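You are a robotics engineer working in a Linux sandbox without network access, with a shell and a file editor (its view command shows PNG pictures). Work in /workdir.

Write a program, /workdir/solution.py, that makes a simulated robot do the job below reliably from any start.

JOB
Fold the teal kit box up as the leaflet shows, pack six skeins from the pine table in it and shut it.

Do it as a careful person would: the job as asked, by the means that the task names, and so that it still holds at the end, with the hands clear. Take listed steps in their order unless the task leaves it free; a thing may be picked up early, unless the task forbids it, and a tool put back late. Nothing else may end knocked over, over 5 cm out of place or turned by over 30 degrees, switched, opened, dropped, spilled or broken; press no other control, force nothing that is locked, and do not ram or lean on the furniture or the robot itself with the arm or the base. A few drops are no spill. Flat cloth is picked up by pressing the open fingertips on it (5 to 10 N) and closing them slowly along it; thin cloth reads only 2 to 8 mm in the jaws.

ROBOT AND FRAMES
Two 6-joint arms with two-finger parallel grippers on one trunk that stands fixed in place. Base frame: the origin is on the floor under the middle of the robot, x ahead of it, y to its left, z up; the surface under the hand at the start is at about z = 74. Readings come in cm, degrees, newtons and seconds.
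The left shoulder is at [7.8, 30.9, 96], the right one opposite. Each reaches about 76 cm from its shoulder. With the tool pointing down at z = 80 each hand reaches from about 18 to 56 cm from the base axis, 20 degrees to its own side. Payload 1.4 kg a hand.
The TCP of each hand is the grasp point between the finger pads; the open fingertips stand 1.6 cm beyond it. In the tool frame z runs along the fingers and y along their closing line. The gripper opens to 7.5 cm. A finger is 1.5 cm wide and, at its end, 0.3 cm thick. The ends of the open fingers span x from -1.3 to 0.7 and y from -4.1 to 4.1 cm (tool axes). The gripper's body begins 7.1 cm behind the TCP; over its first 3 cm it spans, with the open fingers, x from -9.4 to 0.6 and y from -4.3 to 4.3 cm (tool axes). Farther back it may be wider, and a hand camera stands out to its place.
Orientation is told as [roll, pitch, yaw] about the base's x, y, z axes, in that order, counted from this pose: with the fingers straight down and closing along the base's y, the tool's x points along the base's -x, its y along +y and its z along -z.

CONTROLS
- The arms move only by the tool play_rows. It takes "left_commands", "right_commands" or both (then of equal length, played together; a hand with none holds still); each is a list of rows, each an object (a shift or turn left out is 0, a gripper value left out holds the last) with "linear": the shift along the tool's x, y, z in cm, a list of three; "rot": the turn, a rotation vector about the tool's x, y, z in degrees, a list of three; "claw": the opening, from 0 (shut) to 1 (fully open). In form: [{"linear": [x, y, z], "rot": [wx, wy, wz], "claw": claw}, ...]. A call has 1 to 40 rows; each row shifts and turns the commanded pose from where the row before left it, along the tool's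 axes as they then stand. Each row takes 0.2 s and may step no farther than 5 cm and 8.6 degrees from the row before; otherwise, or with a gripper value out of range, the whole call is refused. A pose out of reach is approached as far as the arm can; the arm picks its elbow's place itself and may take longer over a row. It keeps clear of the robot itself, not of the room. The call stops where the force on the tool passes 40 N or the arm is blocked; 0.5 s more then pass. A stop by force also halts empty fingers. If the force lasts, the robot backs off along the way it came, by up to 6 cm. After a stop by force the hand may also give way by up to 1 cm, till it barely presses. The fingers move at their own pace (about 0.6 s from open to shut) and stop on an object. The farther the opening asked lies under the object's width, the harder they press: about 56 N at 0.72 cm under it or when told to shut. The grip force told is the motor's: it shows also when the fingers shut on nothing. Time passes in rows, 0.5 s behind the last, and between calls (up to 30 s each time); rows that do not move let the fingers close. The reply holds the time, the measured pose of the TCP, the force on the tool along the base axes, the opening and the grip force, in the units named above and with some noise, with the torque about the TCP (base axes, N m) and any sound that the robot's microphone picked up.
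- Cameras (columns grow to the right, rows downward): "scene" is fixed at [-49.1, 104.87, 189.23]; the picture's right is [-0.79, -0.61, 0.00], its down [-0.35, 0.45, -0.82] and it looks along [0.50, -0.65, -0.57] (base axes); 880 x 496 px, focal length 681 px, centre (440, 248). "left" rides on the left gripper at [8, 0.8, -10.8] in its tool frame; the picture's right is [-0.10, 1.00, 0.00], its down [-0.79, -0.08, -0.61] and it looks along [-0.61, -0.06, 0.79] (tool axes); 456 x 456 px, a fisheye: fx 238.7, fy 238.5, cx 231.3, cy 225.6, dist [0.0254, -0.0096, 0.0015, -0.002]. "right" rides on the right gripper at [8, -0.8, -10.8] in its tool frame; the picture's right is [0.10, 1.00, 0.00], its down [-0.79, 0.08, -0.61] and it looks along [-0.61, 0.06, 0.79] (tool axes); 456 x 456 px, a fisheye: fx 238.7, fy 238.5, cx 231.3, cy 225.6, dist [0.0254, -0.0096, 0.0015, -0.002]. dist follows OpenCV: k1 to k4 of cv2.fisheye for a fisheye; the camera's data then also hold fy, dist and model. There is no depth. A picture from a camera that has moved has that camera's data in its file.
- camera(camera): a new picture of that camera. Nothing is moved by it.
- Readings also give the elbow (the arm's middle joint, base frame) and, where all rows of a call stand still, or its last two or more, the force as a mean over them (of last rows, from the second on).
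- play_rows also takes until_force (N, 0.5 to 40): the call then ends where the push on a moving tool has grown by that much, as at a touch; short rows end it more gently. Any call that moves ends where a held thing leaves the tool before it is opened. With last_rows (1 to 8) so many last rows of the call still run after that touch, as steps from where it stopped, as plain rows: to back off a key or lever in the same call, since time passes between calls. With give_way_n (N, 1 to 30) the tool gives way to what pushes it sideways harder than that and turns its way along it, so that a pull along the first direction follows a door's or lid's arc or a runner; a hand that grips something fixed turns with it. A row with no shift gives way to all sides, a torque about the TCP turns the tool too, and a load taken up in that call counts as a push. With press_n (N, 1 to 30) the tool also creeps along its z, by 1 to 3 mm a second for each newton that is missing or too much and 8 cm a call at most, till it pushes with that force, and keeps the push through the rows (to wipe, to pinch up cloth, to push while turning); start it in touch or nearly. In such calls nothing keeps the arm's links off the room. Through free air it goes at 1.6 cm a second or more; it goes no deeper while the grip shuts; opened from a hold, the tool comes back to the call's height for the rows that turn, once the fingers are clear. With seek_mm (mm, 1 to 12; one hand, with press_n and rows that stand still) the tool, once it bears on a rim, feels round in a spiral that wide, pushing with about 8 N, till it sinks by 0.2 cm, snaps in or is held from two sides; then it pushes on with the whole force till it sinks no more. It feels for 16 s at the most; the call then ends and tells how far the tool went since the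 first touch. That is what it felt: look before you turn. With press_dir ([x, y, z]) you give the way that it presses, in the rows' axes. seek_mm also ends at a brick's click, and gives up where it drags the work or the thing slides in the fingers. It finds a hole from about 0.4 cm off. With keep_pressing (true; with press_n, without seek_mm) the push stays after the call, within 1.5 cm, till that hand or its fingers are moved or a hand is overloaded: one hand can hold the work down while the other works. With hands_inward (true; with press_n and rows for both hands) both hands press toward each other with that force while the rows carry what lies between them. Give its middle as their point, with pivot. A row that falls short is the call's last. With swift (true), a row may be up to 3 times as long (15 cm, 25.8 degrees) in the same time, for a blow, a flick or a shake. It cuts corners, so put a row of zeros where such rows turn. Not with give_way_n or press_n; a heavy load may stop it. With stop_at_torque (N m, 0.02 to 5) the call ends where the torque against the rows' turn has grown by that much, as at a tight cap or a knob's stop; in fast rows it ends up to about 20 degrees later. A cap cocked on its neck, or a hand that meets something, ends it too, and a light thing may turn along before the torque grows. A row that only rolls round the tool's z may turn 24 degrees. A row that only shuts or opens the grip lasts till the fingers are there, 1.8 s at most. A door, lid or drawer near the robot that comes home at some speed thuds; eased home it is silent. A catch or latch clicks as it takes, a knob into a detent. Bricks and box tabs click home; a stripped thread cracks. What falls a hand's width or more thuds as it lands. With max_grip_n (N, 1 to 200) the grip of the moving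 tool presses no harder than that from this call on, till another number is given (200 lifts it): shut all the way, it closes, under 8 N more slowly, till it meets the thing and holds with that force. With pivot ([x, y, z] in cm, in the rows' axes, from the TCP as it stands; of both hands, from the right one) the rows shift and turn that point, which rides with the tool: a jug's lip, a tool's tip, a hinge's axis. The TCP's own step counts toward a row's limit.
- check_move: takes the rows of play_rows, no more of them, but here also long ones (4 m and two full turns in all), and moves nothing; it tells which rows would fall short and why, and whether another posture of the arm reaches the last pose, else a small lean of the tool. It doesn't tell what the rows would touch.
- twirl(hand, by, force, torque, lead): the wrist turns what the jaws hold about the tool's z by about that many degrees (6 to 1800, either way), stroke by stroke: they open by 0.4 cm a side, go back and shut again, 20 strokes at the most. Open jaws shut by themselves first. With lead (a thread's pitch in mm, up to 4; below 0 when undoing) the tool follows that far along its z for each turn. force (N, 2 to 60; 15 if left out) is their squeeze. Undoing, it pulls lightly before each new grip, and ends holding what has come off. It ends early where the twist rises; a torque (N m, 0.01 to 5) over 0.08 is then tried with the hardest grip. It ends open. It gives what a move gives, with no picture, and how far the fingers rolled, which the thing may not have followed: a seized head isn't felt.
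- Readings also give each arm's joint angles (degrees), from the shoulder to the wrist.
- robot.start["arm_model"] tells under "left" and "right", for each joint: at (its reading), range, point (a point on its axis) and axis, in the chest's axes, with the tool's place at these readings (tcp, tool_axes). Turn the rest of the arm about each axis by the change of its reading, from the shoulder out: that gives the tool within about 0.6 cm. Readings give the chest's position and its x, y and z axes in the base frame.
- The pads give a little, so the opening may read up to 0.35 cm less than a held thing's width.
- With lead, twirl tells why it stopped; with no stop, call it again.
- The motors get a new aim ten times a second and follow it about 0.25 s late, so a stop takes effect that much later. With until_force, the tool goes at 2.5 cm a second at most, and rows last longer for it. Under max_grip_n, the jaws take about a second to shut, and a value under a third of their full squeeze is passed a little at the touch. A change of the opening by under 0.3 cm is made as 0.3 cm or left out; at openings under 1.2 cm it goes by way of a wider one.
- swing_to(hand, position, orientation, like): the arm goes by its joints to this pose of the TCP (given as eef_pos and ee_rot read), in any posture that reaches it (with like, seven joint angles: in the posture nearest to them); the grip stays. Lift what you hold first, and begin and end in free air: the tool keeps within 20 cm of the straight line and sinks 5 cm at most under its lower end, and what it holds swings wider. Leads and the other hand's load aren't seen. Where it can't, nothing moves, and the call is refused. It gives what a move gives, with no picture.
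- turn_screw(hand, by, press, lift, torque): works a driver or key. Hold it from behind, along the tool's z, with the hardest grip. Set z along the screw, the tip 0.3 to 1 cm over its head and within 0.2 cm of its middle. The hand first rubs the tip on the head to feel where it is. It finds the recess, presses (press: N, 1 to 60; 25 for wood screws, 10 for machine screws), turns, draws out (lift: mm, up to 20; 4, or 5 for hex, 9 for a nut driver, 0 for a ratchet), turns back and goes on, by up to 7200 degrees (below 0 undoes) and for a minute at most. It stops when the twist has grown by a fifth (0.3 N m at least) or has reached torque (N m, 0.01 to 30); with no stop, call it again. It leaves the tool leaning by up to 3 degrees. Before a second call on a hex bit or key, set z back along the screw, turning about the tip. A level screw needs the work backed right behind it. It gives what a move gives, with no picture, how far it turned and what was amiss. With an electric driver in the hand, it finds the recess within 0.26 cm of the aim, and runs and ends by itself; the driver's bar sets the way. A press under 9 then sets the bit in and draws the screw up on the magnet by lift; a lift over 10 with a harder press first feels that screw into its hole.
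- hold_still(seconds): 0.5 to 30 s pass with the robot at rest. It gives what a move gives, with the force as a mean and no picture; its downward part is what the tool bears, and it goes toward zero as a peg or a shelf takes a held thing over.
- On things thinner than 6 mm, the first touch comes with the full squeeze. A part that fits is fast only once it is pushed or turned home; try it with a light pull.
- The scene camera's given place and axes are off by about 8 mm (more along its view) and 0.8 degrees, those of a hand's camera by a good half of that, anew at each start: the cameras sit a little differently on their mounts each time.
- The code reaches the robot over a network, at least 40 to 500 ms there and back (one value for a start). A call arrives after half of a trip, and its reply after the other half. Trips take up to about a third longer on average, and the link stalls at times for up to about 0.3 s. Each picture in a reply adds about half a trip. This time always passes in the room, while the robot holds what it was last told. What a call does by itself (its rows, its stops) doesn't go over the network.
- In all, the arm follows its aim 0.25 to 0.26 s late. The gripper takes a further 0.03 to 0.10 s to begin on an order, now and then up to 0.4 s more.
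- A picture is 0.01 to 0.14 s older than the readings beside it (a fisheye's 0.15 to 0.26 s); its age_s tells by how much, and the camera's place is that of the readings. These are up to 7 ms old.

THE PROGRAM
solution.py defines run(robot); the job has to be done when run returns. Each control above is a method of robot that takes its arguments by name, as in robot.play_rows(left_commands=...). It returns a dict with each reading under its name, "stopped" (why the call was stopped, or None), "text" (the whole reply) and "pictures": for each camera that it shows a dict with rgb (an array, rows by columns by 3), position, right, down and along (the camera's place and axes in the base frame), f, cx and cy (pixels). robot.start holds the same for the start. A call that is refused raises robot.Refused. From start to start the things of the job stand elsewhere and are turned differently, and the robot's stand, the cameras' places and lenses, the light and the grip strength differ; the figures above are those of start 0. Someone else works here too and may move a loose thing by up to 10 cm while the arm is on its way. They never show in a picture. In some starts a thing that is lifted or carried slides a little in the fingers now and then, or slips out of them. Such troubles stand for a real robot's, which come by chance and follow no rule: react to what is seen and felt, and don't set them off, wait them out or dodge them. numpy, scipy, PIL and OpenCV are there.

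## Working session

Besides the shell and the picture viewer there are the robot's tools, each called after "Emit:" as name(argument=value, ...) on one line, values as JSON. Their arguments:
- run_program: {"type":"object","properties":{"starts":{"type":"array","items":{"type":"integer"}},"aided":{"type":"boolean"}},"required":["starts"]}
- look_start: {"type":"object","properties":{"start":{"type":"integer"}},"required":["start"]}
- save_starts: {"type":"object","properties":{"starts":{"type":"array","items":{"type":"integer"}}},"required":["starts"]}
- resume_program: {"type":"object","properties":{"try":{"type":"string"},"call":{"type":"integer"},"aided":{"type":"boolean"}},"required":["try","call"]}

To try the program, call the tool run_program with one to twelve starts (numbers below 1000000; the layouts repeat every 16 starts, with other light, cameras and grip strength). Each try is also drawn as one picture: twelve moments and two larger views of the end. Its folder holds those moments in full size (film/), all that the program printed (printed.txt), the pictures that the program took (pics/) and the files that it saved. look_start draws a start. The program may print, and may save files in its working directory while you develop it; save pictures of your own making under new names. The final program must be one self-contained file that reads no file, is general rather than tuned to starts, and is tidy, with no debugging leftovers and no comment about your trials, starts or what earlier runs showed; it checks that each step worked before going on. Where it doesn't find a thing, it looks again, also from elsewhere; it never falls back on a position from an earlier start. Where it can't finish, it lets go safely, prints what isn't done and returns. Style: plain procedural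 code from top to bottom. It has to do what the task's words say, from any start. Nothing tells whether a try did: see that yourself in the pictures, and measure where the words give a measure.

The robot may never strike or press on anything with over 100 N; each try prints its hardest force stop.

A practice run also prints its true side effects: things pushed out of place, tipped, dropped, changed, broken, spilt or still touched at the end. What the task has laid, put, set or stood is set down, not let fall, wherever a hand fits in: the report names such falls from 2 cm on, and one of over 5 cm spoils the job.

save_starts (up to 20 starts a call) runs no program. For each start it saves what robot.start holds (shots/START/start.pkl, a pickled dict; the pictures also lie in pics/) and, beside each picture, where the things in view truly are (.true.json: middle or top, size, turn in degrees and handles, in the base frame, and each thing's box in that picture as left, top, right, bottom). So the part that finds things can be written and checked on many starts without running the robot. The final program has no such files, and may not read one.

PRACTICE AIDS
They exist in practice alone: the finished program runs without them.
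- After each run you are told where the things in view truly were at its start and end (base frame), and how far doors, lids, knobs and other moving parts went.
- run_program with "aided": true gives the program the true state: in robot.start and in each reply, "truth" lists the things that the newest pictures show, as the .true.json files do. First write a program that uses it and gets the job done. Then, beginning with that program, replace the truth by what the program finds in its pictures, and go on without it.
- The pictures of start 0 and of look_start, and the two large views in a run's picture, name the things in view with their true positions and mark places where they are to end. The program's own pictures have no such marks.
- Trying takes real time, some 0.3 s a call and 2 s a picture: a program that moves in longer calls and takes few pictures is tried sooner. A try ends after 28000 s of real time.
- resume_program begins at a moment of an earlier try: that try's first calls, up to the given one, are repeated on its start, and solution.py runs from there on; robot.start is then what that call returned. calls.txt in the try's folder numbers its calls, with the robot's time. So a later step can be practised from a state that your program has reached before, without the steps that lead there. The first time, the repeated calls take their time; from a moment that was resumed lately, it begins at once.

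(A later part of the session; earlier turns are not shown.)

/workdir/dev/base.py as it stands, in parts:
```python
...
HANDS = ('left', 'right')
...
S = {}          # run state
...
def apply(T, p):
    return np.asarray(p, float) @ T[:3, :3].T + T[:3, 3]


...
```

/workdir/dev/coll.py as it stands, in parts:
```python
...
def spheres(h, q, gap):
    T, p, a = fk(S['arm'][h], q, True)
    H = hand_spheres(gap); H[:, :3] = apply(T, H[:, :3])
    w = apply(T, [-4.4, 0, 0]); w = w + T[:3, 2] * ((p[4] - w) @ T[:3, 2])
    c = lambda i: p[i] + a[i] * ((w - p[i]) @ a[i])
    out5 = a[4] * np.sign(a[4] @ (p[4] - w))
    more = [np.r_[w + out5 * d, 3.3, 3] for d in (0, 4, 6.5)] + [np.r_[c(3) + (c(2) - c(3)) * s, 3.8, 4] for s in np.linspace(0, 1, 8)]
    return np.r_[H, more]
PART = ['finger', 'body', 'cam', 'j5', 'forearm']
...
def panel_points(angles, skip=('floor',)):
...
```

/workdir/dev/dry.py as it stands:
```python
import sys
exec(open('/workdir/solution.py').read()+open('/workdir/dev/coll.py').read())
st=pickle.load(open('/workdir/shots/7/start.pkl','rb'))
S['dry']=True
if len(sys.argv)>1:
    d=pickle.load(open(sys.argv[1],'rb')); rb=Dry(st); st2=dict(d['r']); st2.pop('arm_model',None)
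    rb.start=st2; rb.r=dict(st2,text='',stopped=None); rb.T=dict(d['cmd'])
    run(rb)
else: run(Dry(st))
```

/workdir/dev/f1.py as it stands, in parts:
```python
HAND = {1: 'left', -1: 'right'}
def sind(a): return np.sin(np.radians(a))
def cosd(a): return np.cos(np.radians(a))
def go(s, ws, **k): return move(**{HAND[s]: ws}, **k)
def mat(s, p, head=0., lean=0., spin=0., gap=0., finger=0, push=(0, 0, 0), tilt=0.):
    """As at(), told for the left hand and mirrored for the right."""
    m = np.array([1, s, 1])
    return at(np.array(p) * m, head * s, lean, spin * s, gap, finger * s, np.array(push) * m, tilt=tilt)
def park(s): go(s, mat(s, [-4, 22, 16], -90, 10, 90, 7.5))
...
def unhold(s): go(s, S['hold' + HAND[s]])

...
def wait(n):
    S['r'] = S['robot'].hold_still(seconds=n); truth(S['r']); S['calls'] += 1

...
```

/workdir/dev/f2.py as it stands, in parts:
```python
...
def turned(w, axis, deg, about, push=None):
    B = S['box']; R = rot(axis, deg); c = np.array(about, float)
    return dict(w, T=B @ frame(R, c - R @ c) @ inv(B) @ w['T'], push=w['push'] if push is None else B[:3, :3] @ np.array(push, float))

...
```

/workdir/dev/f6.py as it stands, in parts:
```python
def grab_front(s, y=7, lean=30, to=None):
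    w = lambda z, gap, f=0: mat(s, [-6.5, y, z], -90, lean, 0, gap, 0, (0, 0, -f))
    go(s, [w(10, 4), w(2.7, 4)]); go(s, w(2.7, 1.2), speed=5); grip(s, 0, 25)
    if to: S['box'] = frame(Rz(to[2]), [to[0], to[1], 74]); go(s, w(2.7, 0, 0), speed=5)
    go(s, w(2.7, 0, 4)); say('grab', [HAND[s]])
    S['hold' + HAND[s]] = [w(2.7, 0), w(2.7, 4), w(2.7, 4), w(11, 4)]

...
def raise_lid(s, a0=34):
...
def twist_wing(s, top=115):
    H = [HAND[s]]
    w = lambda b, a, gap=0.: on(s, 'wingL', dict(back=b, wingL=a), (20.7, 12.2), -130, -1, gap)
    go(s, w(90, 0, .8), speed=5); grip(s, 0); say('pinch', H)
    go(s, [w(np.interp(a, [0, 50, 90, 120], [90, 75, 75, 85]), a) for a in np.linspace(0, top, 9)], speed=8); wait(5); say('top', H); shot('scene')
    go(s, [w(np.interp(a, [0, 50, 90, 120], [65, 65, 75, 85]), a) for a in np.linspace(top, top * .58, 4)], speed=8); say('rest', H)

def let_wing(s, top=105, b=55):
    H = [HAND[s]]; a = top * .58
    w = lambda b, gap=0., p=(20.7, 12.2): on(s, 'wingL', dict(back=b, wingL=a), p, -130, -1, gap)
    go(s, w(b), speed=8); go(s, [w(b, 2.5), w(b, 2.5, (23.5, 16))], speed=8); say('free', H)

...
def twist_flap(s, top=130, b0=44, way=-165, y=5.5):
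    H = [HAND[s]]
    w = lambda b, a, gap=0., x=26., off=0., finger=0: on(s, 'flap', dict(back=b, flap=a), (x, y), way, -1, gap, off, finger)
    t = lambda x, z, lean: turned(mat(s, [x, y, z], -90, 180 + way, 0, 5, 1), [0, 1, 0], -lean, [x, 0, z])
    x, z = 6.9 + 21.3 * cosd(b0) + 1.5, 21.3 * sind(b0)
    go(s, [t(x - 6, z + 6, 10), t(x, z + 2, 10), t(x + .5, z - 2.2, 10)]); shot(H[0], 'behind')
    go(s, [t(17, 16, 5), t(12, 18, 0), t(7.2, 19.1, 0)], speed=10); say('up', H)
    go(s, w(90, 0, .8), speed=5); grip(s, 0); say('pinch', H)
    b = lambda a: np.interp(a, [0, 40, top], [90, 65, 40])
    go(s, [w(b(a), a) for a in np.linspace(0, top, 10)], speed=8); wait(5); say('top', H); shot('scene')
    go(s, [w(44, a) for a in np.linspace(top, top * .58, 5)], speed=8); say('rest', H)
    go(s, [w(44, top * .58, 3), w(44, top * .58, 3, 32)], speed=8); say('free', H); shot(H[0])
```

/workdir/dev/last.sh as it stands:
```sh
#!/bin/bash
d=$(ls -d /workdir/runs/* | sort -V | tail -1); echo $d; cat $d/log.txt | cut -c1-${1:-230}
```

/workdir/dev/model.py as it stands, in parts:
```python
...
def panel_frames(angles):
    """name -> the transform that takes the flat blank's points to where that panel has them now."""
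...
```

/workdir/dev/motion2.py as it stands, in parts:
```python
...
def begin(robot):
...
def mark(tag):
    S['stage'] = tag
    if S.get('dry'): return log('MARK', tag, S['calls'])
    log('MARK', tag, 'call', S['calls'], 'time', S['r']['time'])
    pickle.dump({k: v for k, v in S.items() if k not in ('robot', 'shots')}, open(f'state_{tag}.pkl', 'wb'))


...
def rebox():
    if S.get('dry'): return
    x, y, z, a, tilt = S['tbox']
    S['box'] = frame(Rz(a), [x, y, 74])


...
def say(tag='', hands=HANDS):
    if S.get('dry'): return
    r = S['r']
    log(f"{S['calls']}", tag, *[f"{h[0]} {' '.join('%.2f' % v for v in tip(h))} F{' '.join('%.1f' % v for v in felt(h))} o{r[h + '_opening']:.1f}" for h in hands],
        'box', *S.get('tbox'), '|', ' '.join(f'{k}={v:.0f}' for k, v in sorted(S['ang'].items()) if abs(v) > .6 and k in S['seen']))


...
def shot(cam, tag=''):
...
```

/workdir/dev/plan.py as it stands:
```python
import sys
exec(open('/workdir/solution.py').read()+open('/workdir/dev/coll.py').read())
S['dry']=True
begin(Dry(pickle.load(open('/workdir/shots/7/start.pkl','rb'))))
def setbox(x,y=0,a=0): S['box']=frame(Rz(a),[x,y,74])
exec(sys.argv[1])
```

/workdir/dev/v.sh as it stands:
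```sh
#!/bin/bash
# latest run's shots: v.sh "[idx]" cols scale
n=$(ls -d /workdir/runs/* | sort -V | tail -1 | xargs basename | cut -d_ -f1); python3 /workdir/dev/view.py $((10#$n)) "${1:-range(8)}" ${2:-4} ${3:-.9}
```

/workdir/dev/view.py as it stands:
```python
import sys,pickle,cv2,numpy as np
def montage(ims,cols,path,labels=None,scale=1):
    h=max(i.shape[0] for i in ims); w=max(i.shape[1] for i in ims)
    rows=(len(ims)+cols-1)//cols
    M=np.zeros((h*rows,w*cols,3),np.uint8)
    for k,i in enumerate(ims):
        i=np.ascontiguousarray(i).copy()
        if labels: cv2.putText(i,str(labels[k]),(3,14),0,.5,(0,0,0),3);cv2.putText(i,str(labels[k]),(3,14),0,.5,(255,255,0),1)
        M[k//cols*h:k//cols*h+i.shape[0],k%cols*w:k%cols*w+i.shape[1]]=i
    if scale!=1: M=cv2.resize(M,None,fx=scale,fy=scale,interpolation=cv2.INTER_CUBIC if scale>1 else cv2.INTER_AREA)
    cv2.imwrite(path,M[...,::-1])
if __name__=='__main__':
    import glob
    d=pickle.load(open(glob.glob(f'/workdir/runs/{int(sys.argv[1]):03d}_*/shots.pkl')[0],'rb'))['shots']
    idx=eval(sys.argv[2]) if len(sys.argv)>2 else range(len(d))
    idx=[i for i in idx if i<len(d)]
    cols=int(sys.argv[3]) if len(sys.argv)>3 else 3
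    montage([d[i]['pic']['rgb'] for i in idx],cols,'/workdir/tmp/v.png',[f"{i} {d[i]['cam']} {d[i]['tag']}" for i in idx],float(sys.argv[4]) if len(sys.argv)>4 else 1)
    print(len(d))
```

Emit:
resume_program(try="045_start7", call=189, aided=true)

```text
start 7: the program ran to its end; ended at 498 s after 54 calls; force stops 0; side effects: kit box front is still touched; kit box inner is still touched; picture: runs/046_start7/film.png
truly, at the start (base frame, cm): teal kit box middle [38.8, 3.0, 74.1], turned -88.0 degrees; skein middle [23.3, -20.6, 75.3], turned -82.0 degrees; teal kit box inside top [39.0, 3.0, 74.3], turned -88.0 degrees; skein middle [47.6, 26.2, 75.3], turned -132.0 degrees; skein middle [30.4, 23.2, 75.3], turned -168.0 degrees; skein middle [47.4, -24.0, 75.3], turned 50.0 degrees; skein middle [39.3, 24.1, 75.3], turned -139.0 degrees; skein middle [30.8, -19.7, 75.3], turned -31.0 degrees; teal kit box right front ear middle [29.7, -9.3, 74.1], turned to -0.0 degrees (shut 90.0, open 0.0); teal kit box right side middle [39.2, -9.0, 74.1], turned to 0.0 degrees (shut 90.0, open 0.0); teal kit box left side middle [38.5, 15.0, 74.1], turned to 0.0 degrees (shut 90.0, open 0.0); teal kit box left front ear middle [29.0, 14.7, 74.1], turned to -0.0 degrees (shut 90.0, open 0.0); teal kit box front wall middle [29.5, 2.7, 74.1], turned to -0.0 degrees (shut 90.0, open 0.0); teal kit box wall top middle [26.8, 2.7, 74.1], turned to -0.0 degrees (shut 90.0, open 0.0); teal kit box inner wall middle [24.2, 2.6, 74.1], turned to -0.0 degrees (shut 90.0, open 0.0); teal kit box right back ear middle [48.4, -8.7, 74.1], turned to 0.0 degrees (shut 90.0, open 0.0)
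truly, at the end (base frame, cm): teal kit box middle [32.6, -0.2, 74.2], turned -90.0 degrees; skein middle [23.3, -20.6, 75.3], turned -82.0 degrees; teal kit box inside top [32.7, -0.2, 74.4], turned -90.0 degrees; skein middle [47.6, 26.2, 75.3], turned -132.0 degrees; skein middle [30.4, 23.2, 75.3], turned -168.0 degrees; skein middle [47.4, -24.0, 75.3], turned 50.0 degrees; skein middle [39.2, 24.3, 75.3], turned -138.0 degrees; skein middle [30.8, -19.7, 75.3], turned -31.0 degrees; teal kit box left front ear middle [26.0, 6.6, 76.6], turned to 89.6 degrees (shut 90.0, open 0.0); teal kit box left side middle [32.6, 9.5, 76.6], turned to 89.2 degrees (shut 90.0, open 0.0); teal kit box wall top middle [25.9, -0.2, 78.9], turned to 80.2 degrees (shut 90.0, open 0.0); teal kit box inner wall middle [26.3, -0.2, 76.7], turned to 100.2 degrees (shut 90.0, open 0.0); teal kit box front wall middle [25.6, -0.2, 76.5], turned to 89.6 degrees (shut 90.0, open 0.0); teal kit box lid flap middle [50.9, -0.3, 88.3], turned to 74.3 degrees (shut 90.0, open 0.0); teal kit box right lid wing middle [46.4, -10.3, 83.4], turned to 62.1 degrees (shut 90.0, open 0.0); teal kit box left back ear middle [39.2, 6.8, 76.6], turned to 88.6 degrees (shut 90.0, open 0.0)
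truly, parts that move: teal kit box right front ear turns from 90 (shut) to 0 (open) degrees: -0 at the start, -0 to 89.6 on the way, 89.6 at the end; teal kit box right side turns from 90 (shut) to 0 (open) degrees: 0 at the start, 0 to 90.7 on the way, 89.1 at the end; teal kit box left side turns from 90 (shut) to 0 (open) degrees: 0 at the start, 0 to 90.7 on the way, 89.2 at the end; teal kit box left front ear turns from 90 (shut) to 0 (open) degrees: -0 at the start, -0 to 89.8 on the way, 89.6 at the end; teal kit box front wall turns from 90 (shut) to 0 (open) degrees: -0 at the start, -0 to 90.4 on the way, 89.6 at the end; teal kit box wall top turns from 90 (shut) to 0 (open) degrees: -0 at the start, -0 to 80.4 on the way, 80.2 at the end; teal kit box inner wall turns from 90 (shut) to 0 (open) degrees: -0 at the start, -0 to 100.4 on the way, 100.2 at the end; teal kit box right back ear turns from 90 (shut) to 0 (open) degrees: 0 at the start, 0 to 89.4 on the way, 88.1 at the end
```

```bash
cd /workdir/dev; ./last.sh; ./v.sh "[5,6,7,8,9]" 3 .7
```

```text
/workdir/runs/046_start7
resumed /workdir/runs/045_start7/state_wingL.pkl
197 grab l -6.97 7.86 3.01 F0.7 -0.8 -5.4 o0.9 box 31.6 0.5 74.2 -1.0 0 | back=42 bearL=88 fearL=90 front=90 inner=100 rim=80 sideL=90 sideR=89
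201 edge r 17.38 -11.75 9.52 F-0.7 0.5 -0.2 o7.5 box 31.6 0.5 74.2 -1.0 0 | back=46 bearL=88 bearR=88 fearL=90 front=90 inner=100 rim=80 sideL=90
202 60 r 14.17 -11.64 11.66 F-0.7 0.0 -0.1 o7.5 box 31.6 0.5 74.2 -1.0 0 | back=60 bearL=88 bearR=88 fearL=90 front=90 inner=100 lid=1 rim=80 sideL=90
203 75 r 9.90 -11.77 12.95 F-0.3 0.2 -1.1 o7.5 box 31.5 0.5 74.2 -1.0 0 | back=74 bearL=89 bearR=88 fearL=90 front=90 inner=100 lid=3 rim=80 sideL=90
204 92 r 5.40 -11.85 13.58 F-0.4 0.3 -0.4 o7.5 box 31.4 0.4 74.2 -1.0 0 | bearL=90 fearL=90 front=90 inner=100 rim=80 sideL=90 sideR=89 wingL=95 wingR=1
205 up r 5.38 -11.86 13.56 F-0.5 0.3 -0.3 o7.5 box 31.4 0.4 74.2 -1.0 0 | bearL=90 fearL=90 front=90 inner=100 rim=80 sideL=90 sideR=89 wingL=95 wingR=1
208 pinch r 6.98 -12.30 13.81 F-0.2 -0.1 0.6 o0.2 box 31.4 0.4 74.2 -2.0 0 | back=81 bearL=89 fearL=90 front=90 inner=100 lid=8 rim=80 sideL=90 wingR=-2
210 top r 6.18 -8.10 14.29 F0.3 -0.3 0.1 o0.2 box 31.4 0.5 74.1 -1.0 0 | back=71 fearL=90 front=90 inner=100 lid=10 rim=80 sideL=90 wingR=107
212 rest r 9.36 -10.69 13.83 F-0.3 -0.4 0.4 o0.2 box 31.4 0.5 74.2 -1.0 0 | back=64 fearL=90 front=90 inner=100 lid=4 rim=80 sideL=90 wingR=62
214 free r 11.49 -12.32 17.17 F-0.3 -0.3 1.0 o2.5 box 31.5 0.6 74.2 -1.0 0 | back=44 bearL=89 fearL=90 front=90 inner=100 rim=80 sideL=90 wingR=62
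218 up r 7.96 -7.47 13.82 F-0.3 0.4 -1.2 o7.5 box 31.4 0.6 74.2 -1.0 0 | back=82 bearL=89 fearL=90 front=90 inner=100 lid=5 rim=80 sideL=90 wingR=62
220 62 r 7.86 -5.60 13.85 F-0.2 0.7 -1.9 o7.1 box 31.4 0.6 74.2 -1.0 0 | back=82 fearL=90 front=90 inner=100 lid=5 rim=80 sideL=90 wingR=62
221 80 r 7.87 -4.82 13.80 F-0.3 1.2 -2.4 o7.1 box 31.4 0.6 74.2 -1.0 0 | back=82 fearL=90 front=90 inner=100 lid=5 rim=80 sideL=90 wingR=64
STOPPED stopped in row 2 (right hand): the held thing left the tool; the commanded pose is now the measured one
223 100 r 8.19 -4.01 13.84 F-1.1 -0.1 -0.3 o6.4 box 32.1 0.8 74.2 3.0 0 | back=84 fearL=90 front=90 inner=100 lid=6 rim=80 sideL=90 wingR=75
224 120 r 8.36 -3.98 13.90 F-1.6 -0.6 0.0 o5.0 box 32.5 0.8 74.2 4.0 0 | back=84 fearL=90 front=90 inner=100 lid=6 rim=80 sideL=90 wingR=101
225 140 r 8.77 -3.77 14.01 F-2.5 -1.5 0.5 o3.6 box 33.4 0.8 74.3 7.0 1 | back=86 fearL=90 front=90 inner=100 lid=6 rim=80 sideL=90 wingR=122
226 152 r 8.66 -3.83 14.16 F-2.1 -1.7 -0.2 o3.1 box 33.7 0.7 74.3 7.0 1 | back=87 fearL=90 front=90 inner=100 lid=6 rim=80 sideL=90 wingR=129
228 nip r 8.56 -4.10 14.15 F-1.6 -2.2 0.2 o3.0 box 33.7 0.7 74.3 7.0 2 | back=87 fearL=90 front=90 inner=100 lid=5 rim=80 sideL=90 wingR=131
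230 open r 8.20 -7.11 13.72 F-0.9 -0.9 1.1 o7.5 box 32.6 -0.3 74.3 -1.0 1 | back=86 fearL=90 front=90 inner=100 lid=6 rim=80 sideL=89 wingR=62
231 free r 16.20 -8.43 21.51 F-0.4 -0.4 1.0 o7.5 box 32.6 -0.3 74.3 -1.0 1 | back=43 bearL=89 fearL=90 front=90 inner=100 rim=80 sideL=89 wingR=62
MARK wingR call 232 time 470.9
235 up r 7.18 -5.56 19.17 F-0.0 0.2 -0.2 o5.0 box 32.5 -0.3 74.3 -1.0 1 | back=87 bearL=89 fearL=90 front=90 inner=100 lid=6 rim=80 sideL=89 wingR=62
237 pinch r 7.10 -5.59 19.28 F-0.2 0.3 -0.7 o0.2 box 32.5 -0.3 74.3 -1.0 1 | back=87 bearL=89 fearL=90 flap=-2 front=90 inner=100 lid=6 rim=80 sideL=89 wingR=62
239 top r 18.56 -5.82 11.77 F3.2 1.2 -0.6 o0.2 box 32.5 -0.2 74.2 0.0 0 | back=39 bearL=89 fearL=90 flap=128 front=90 inner=100 lid=2 rim=80 sideL=89 wingR=62
241 rest r 18.98 -5.53 13.95 F-0.4 -0.0 0.0 o0.2 box 32.6 -0.2 74.2 0.0 0 | back=45 bearL=89 fearL=90 fearR=90 flap=74 front=90 inner=100 lid=1 rim=80 sideL=89 wingR=62
242 free r 15.88 -5.60 18.93 F-1.6 -0.5 2.3 o3.0 box 32.6 -0.2 74.2 0.0 0 | back=45 bearL=89 fearL=90 fearR=90 flap=74 front=90 inner=100 lid=1 rim=80 sideL=89 wingR=62
MARK flap call 243 time 498.1
10
```

View /workdir/tmp/v.png

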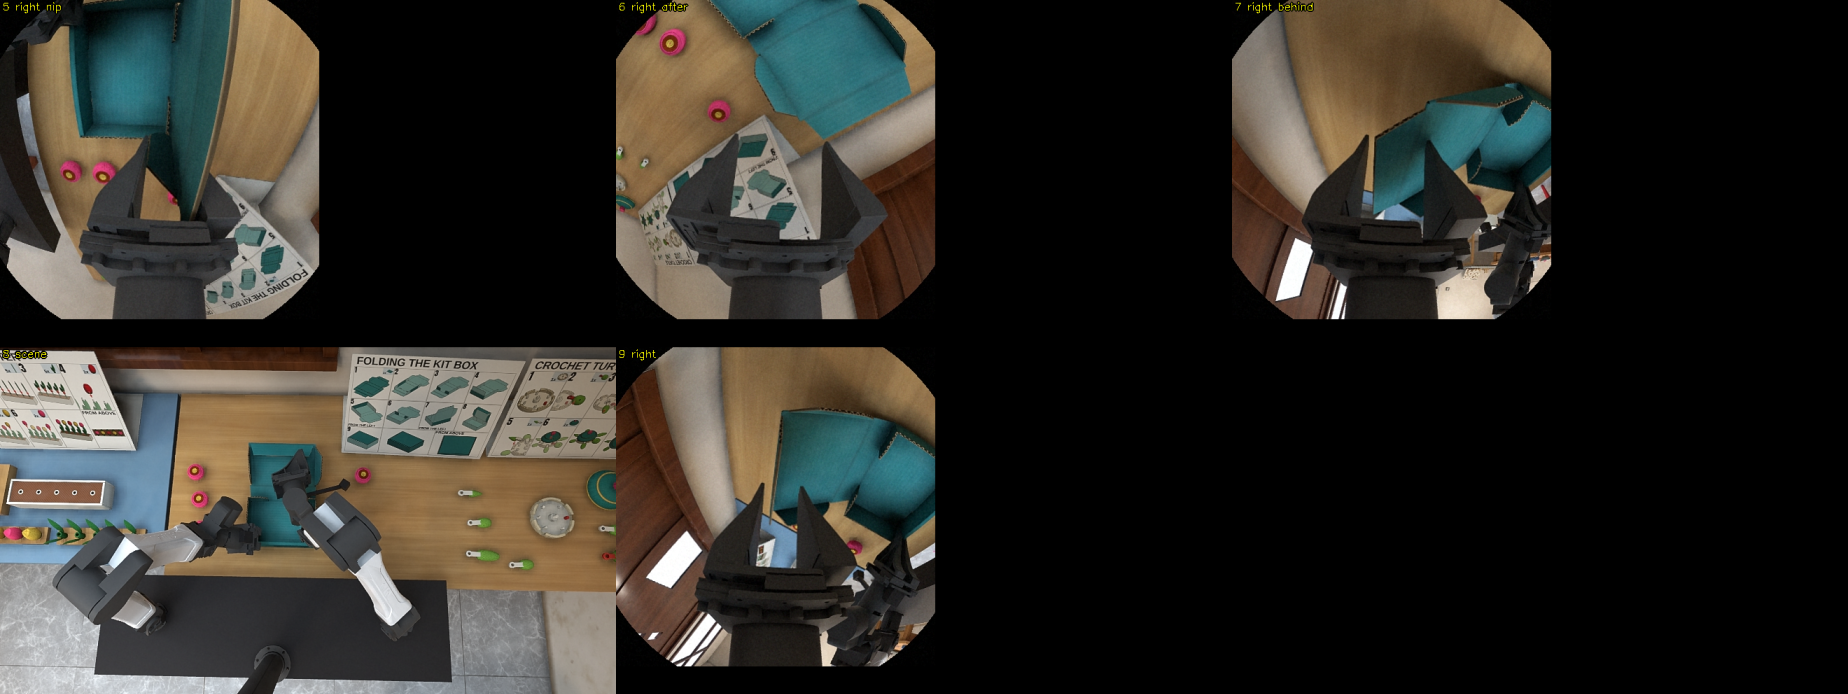

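```bash
cd /workdir/dev; cat >> f6.py <<'E'

def near(angles, tag=''):
    if not S.get('dry'): return
    from scipy.spatial import cKDTree
    tree = cKDTree(apply(S['box'], panel_points(dict(dict(sideL=90, sideR=90, front=90, rim=90, inner=90, fearL=90, fearR=90, bearL=90, bearR=90), **angles))))
    for h in HANDS:
        X = spheres(h, S['q'][h], S['aim'][h]['gap']); X = X[X[:, 4] > 0]
        d = tree.query(X[:, :3])[0] - X[:, 3]
        print('near', tag, h, round(d.min(), 1), PART[int(X[d.argmin(), 4])])

def nip_wing(s, b0=44, last=1.6):
    H = [HAND[s]]
    def w(edge, z, dl, gap, lean=0, f=0):
        c = np.array(edge) + .7 * np.array([sind(dl), cosd(dl)])
        return mat(s, [c[0], c[1], z], 0, lean, 90 - dl, gap, -1, [0, -f, 0])
    def k(u, d, dl, f=0):
        gap = (d + .25) / cosd(dl)
        return w([7, 9.3 - u - gap * sind(dl)], 13.8, dl, gap, 0, f)
    x, z = 6.9 + 21.3 * cosd(b0) + 1.5, 21.3 * sind(b0)
    go(s, [w([x - 8, 8], z + 6, 55, 7.5, 15), w([x, 7], z + 2, 55, 7.5, 15), w([x + .7, 7], z - 2.2, 55, 7.5, 15)])
    go(s, [w([17, 7], 14.5, 55, 7.5, 8), w([12, 7], 14.5, 55, 7.5), w([7, 7.4], 13.8, 58, 7.5)], speed=10); say('up', H)
    go(s, k(-2.6, 2.4, 58), speed=5); say('beside', H); shot(H[0], 'beside')
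    for u, d, dl, f in ((0, 2.4, 50, 1), (2, 2.4, 40, 2), (4, 2.4, 28, 2), (4.8, 2.3, 18, 2)):
        go(s, k(u, d, dl, f), speed=5); say(u, H)
    go(s, k(4.8, last - .25, 8, 1), speed=3); wait(5); say('nip', H); shot(H[0], 'nip')
    go(s, k(4, 4.5, 12), speed=8); say('open', H)
    go(s, [k(1.5, 5.5, 35), w([7, 7], 13.8, 50, 7.5)], speed=8); say('open', H)
    go(s, [w([12, 7], 14.5, 50, 7.5), w([17, 7], 15.5, 50, 7.5, 8), w([x - 2, 7], z + 3, 50, 7.5, 15), w([x - 8, 8], z + 7, 50, 7.5, 15)], speed=10); say('free', H)

def nip_flap(s, b0=44, y=4.5, last=.6):
    H = [HAND[s]]
    def k(D, lean, u, gap, f=0):
        """Far fingertip on the lid's back, u below the flap's crease; fingers leaning back by lean."""
        b = min(D - 5, 88); F = panel_frames(dict(back=b, lid=D - b))['lid']
        p = apply(F, [24.4 - u, y, 0])
        return turned(mat(s, p, -90, 0, 0, gap, 1), [0, 1, 0], lean, p, f * np.array([-cosd(D), 0, -sind(D)]))
    t = lambda x, z, lean: turned(mat(s, [x, y, z], -90, 0, 0, 7.5, 1), [0, 1, 0], -lean, [x, 0, z])
    x, z = 6.9 + 17.5 * cosd(b0) + 1.5, 17.5 * sind(b0)
    go(s, [t(x - 4, z + 9, 5), t(x, z + 5, 5), t(x + .3, z - 1.8, 5)]); shot(H[0], 'behind')
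    go(s, [k(b0 + 6, -5, 2.2, 7.5), k(70, 0, 1.8, 7.5), k(90, 10, 1.4, 7.5), k(108, 22, 1.1, 7.5)], speed=10); say('up', H); near(dict(back=88, lid=20, flap=80, wingL=93, wingR=93)); shot(H[0], 'up')
    go(s, k(108, 22, 1.1, 3.5), speed=5); say('over', H); shot(H[0], 'over')
    for a in ((105, 15, 2, 3.1, 1), (97, 8, 3, 2.8, 2), (92, 4, 4, 2.7, 2), (90, 3, 5, 2.6, 2)):
        go(s, k(*a), speed=5); say(a, H)
    go(s, k(90, 0, 5, last, 1), speed=3); wait(5); say('nip', H); shot(H[0], 'nip')
    go(s, k(90, 0, 4, 7.5), speed=8); say('open', H)
    go(s, [k(70, 0, 2.5, 7.5), k(b0 + 6, -5, 2.2, 7.5), t(x + 1, z, 5), t(x, z + 9, 5)], speed=10); say('free', H); shot(H[0], 'after')
E
cat > e9.py <<'E'

def run(robot):
    begin(robot); rebox()
    unhold(-1); park(-1); go(1, mat(1, [-4, 14, 20], -90, 20, 0, 4)); rebox(); grab_front(1, 7.8, 36, (32, 0, 0))
    go(-1, mat(-1, [4, 20, 18], -90, 30, 30, 7.5))
    raise_lid(-1, 44); twist_wing(-1, 110); let_wing(-1, 110); go(-1, mat(-1, [8, 16, 22], -90, 20, 60, 4)); rebox(); mark('wing60')
    nip_wing(-1, 44, 1.7); rebox(); mark('wingR')
    twist_flap(-1, 142); rebox(); mark('flap')
    nip_flap(-1); mark('nipped')
E
sed -i 's/np.interp(a, \[0, 40, top\], \[90, 65, 40\])/np.interp(a, [0, 40, top], [90, 65, 38])/' f6.py
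./mk.sh f1.py f2.py f4.py f5.py f6.py e9.py; python3 dry.py ../runs/045_start7/state_wingL.pkl
```

```text
resumed /workdir/runs/045_start7/state_wingL.pkl
MARK wing60 215
MARK wingR 229
UNREACHABLE 235 right [19.09, -5.5, 10.9] [42.0, 58.0, 127.0, -88.0, 117.0, -90.0] 7.14
UNREACHABLE 238 right [18.49, -5.5, 11.51] [43.0, 60.0, 127.0, -88.0, 118.0, -92.0] 12.3
MARK flap 240
UNREACHABLE 241 right [13.25, -4.5, 20.83] [38.0, 62.0, 14.0, 88.0, 93.0, -52.0] 13.21
UNREACHABLE 243 right [1.92, -4.5, 17.13] [42.0, 46.0, 55.0, 88.0, 79.0, -49.0] 3.43
TIGHT 243 hands 3.2 j5/finger
near  left 1.7 body
near  right 7.9 body
UNREACHABLE 245 right [1.02, -4.5, 17.02] [41.0, 50.0, 49.0, 88.0, 76.0, -51.0] 9.58
TIGHT 245 hands 3.5 j5/finger
UNREACHABLE 247 right [2.42, -4.5, 16.17] [41.0, 49.0, 51.0, 88.0, 78.0, -50.0] 5.74
TIGHT 247 hands 4.4 j5/finger
TIGHT 254 hands 3.5 j5/finger
UNREACHABLE 255 right [18.25, -4.5, 11.83] [35.0, 73.0, 14.0, 88.0, 93.0, -55.0] 4.21
TIGHT 255 hands 3.8 j5/finger
MARK nipped 256
```

```bash
cd /workdir/dev; python3 - <<'E'
s=open('f6.py').read()
a=s.index('def nip_flap')
s=s[:a]+s[a:].replace("mat(s, p, -90, 0, 0, gap, 1)","mat(s, p, -90, 25, 0, gap, 1)").replace("mat(s, [x, y, z], -90, 0, 0, 7.5, 1)","mat(s, [x, y, z], -90, 25, 0, 7.5, 1)").replace("k(108, 22,","k(104, 24,").replace("(105, 15, 2,","(102, 17, 2,")
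open('f6.py','w').write(s)
E
sed -i 's/twist_flap(-1, 142)/twist_flap(-1, 138, way=-160)/' e9.py
./mk.sh f1.py f2.py f4.py f5.py f6.py e9.py; python3 dry.py ../runs/045_start7/state_wingL.pkl
python3 plan.py "
for bx in (32,36,39):
 for way in (-180,-165,-150):
  setbox(bx); print(bx,way)
  reach(-1,[on(-1,'flap',dict(back=b,flap=a),(26,5.5),way,-1) for b,a in ((40,135),(36,145))])
"
```

```text
resumed /workdir/runs/045_start7/state_wingL.pkl
MARK wing60 215
MARK wingR 229
UNREACHABLE 235 right [19.09, -5.5, 11.01] [40.0, 53.0, 131.0, -88.0, 110.0, -87.0] 2.38
UNREACHABLE 238 right [18.49, -5.5, 11.62] [41.0, 55.0, 131.0, -88.0, 111.0, -89.0] 7.56
MARK flap 240
near  left 1.7 body
near  right 7.9 body
MARK nipped 256
32 -180
  q [ 47.  53. 120. -76. 137. -85.] err 0.0 lim 12 j4 tab 8.1 plat 8.0
  q [ 47.  63. 115. -88. 137. -91.] err 1.4 lim 0 j4 tab 5.5 plat 8.0
32 -165
  q [ 43.  51. 130. -86. 118. -86.] err 0.0 lim 2 j4 tab 8.1 plat 7.3
  q [ 42.  61. 125. -88. 117. -91.] err 8.9 lim 0 j4 tab 3.4 plat 7.7
32 -150
  q [ 36.  51. 136. -88.  96. -87.] err 4.3 lim 0 j4 tab 6.9 plat 7.7
  q [ 35.  60. 131. -88.  95. -91.] err 13.8 lim 0 j4 tab 2.1 plat 8.4
36 -180
  q [ 43.  56. 112. -71. 133. -85.] err 0.0 lim 17 j4 tab 8.1 plat 10.9
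  q [ 43.  65. 108. -83. 133. -91.] err 0.0 lim 5 j4 tab 5.9 plat 10.6
36 -165
  q [ 39.  53. 122. -80. 114. -87.] err 0.0 lim 8 j4 tab 8.1 plat 10.5
  q [ 38.  62. 117. -88. 113. -91.] err 2.4 lim 0 j4 tab 5.2 plat 10.7
36 -150
  q [ 32.  52. 128. -86.  92. -87.] err 0.0 lim 2 j4 tab 8.0 plat 11.0
  q [ 31.  61. 123. -88.  91. -91.] err 6.6 lim 0 j4 tab 4.1 plat 11.3
39 -180
  q [ 41.  58. 106. -68. 131. -86.] err 0.0 lim 20 j4 tab 8.1 plat 12.8
  q [ 40.  67. 101. -79. 130. -91.] err 0.0 lim 9 j4 tab 5.9 plat 12.4
39 -165
  q [ 36.  55. 116. -76. 111. -87.] err 0.0 lim 12 j4 tab 8.1 plat 12.6
  q [ 35.  64. 111. -85. 110. -91.] err 0.0 lim 3 j4 tab 5.9 plat 12.5
39 -150
  q [ 30.  54. 121. -81.  90. -88.] err 0.0 lim 7 j4 tab 8.0 plat 13.2
  q [ 29.  62. 116. -88.  89. -90.] err 1.3 lim 0 j4 tab 5.5 plat 13.3
```

```bash
cd /workdir; ls dev runs | head -120
```

```text
dev:
base.py
calfit.py
coll.py
dry.py
e0.py
e1.py
e2.py
e3.py
e4.py
e5.py
e6.py
e7.py
e8.py
e9.py
f1.py
f2.py
f3.py
f4.py
f5.py
f6.py
fitflat.py
geo.py
kfit.py
last.sh
log.txt
mk.sh
model.py
motion0.py
motion1.py
motion2.py
plan.py
prof.py
shots.pkl
state_front.pkl
state_half.pkl
state_rolled.pkl
tips.py
v.sh
view.py

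runs:
002_start7
003_start7
004_start7
005_start7
006_start7
007_start7
008_start7
009_start7
010_start7
011_start7
012_start7
013_start7
014_start7
015_start7
016_start7
017_start7
018_start7
019_start7
020_start7
021_start7
022_start7
023_start7
024_start7
025_start7
026_start7
027_start7
028_start7
029_start7
030_start7
031_start7
032_start7
033_start7
034_start7
035_start7
036_start7
037_start7
038_start7
039_start7
040_start7
041_start7
042_start7
043_start7
044_start7
045_start7
046_start7
```

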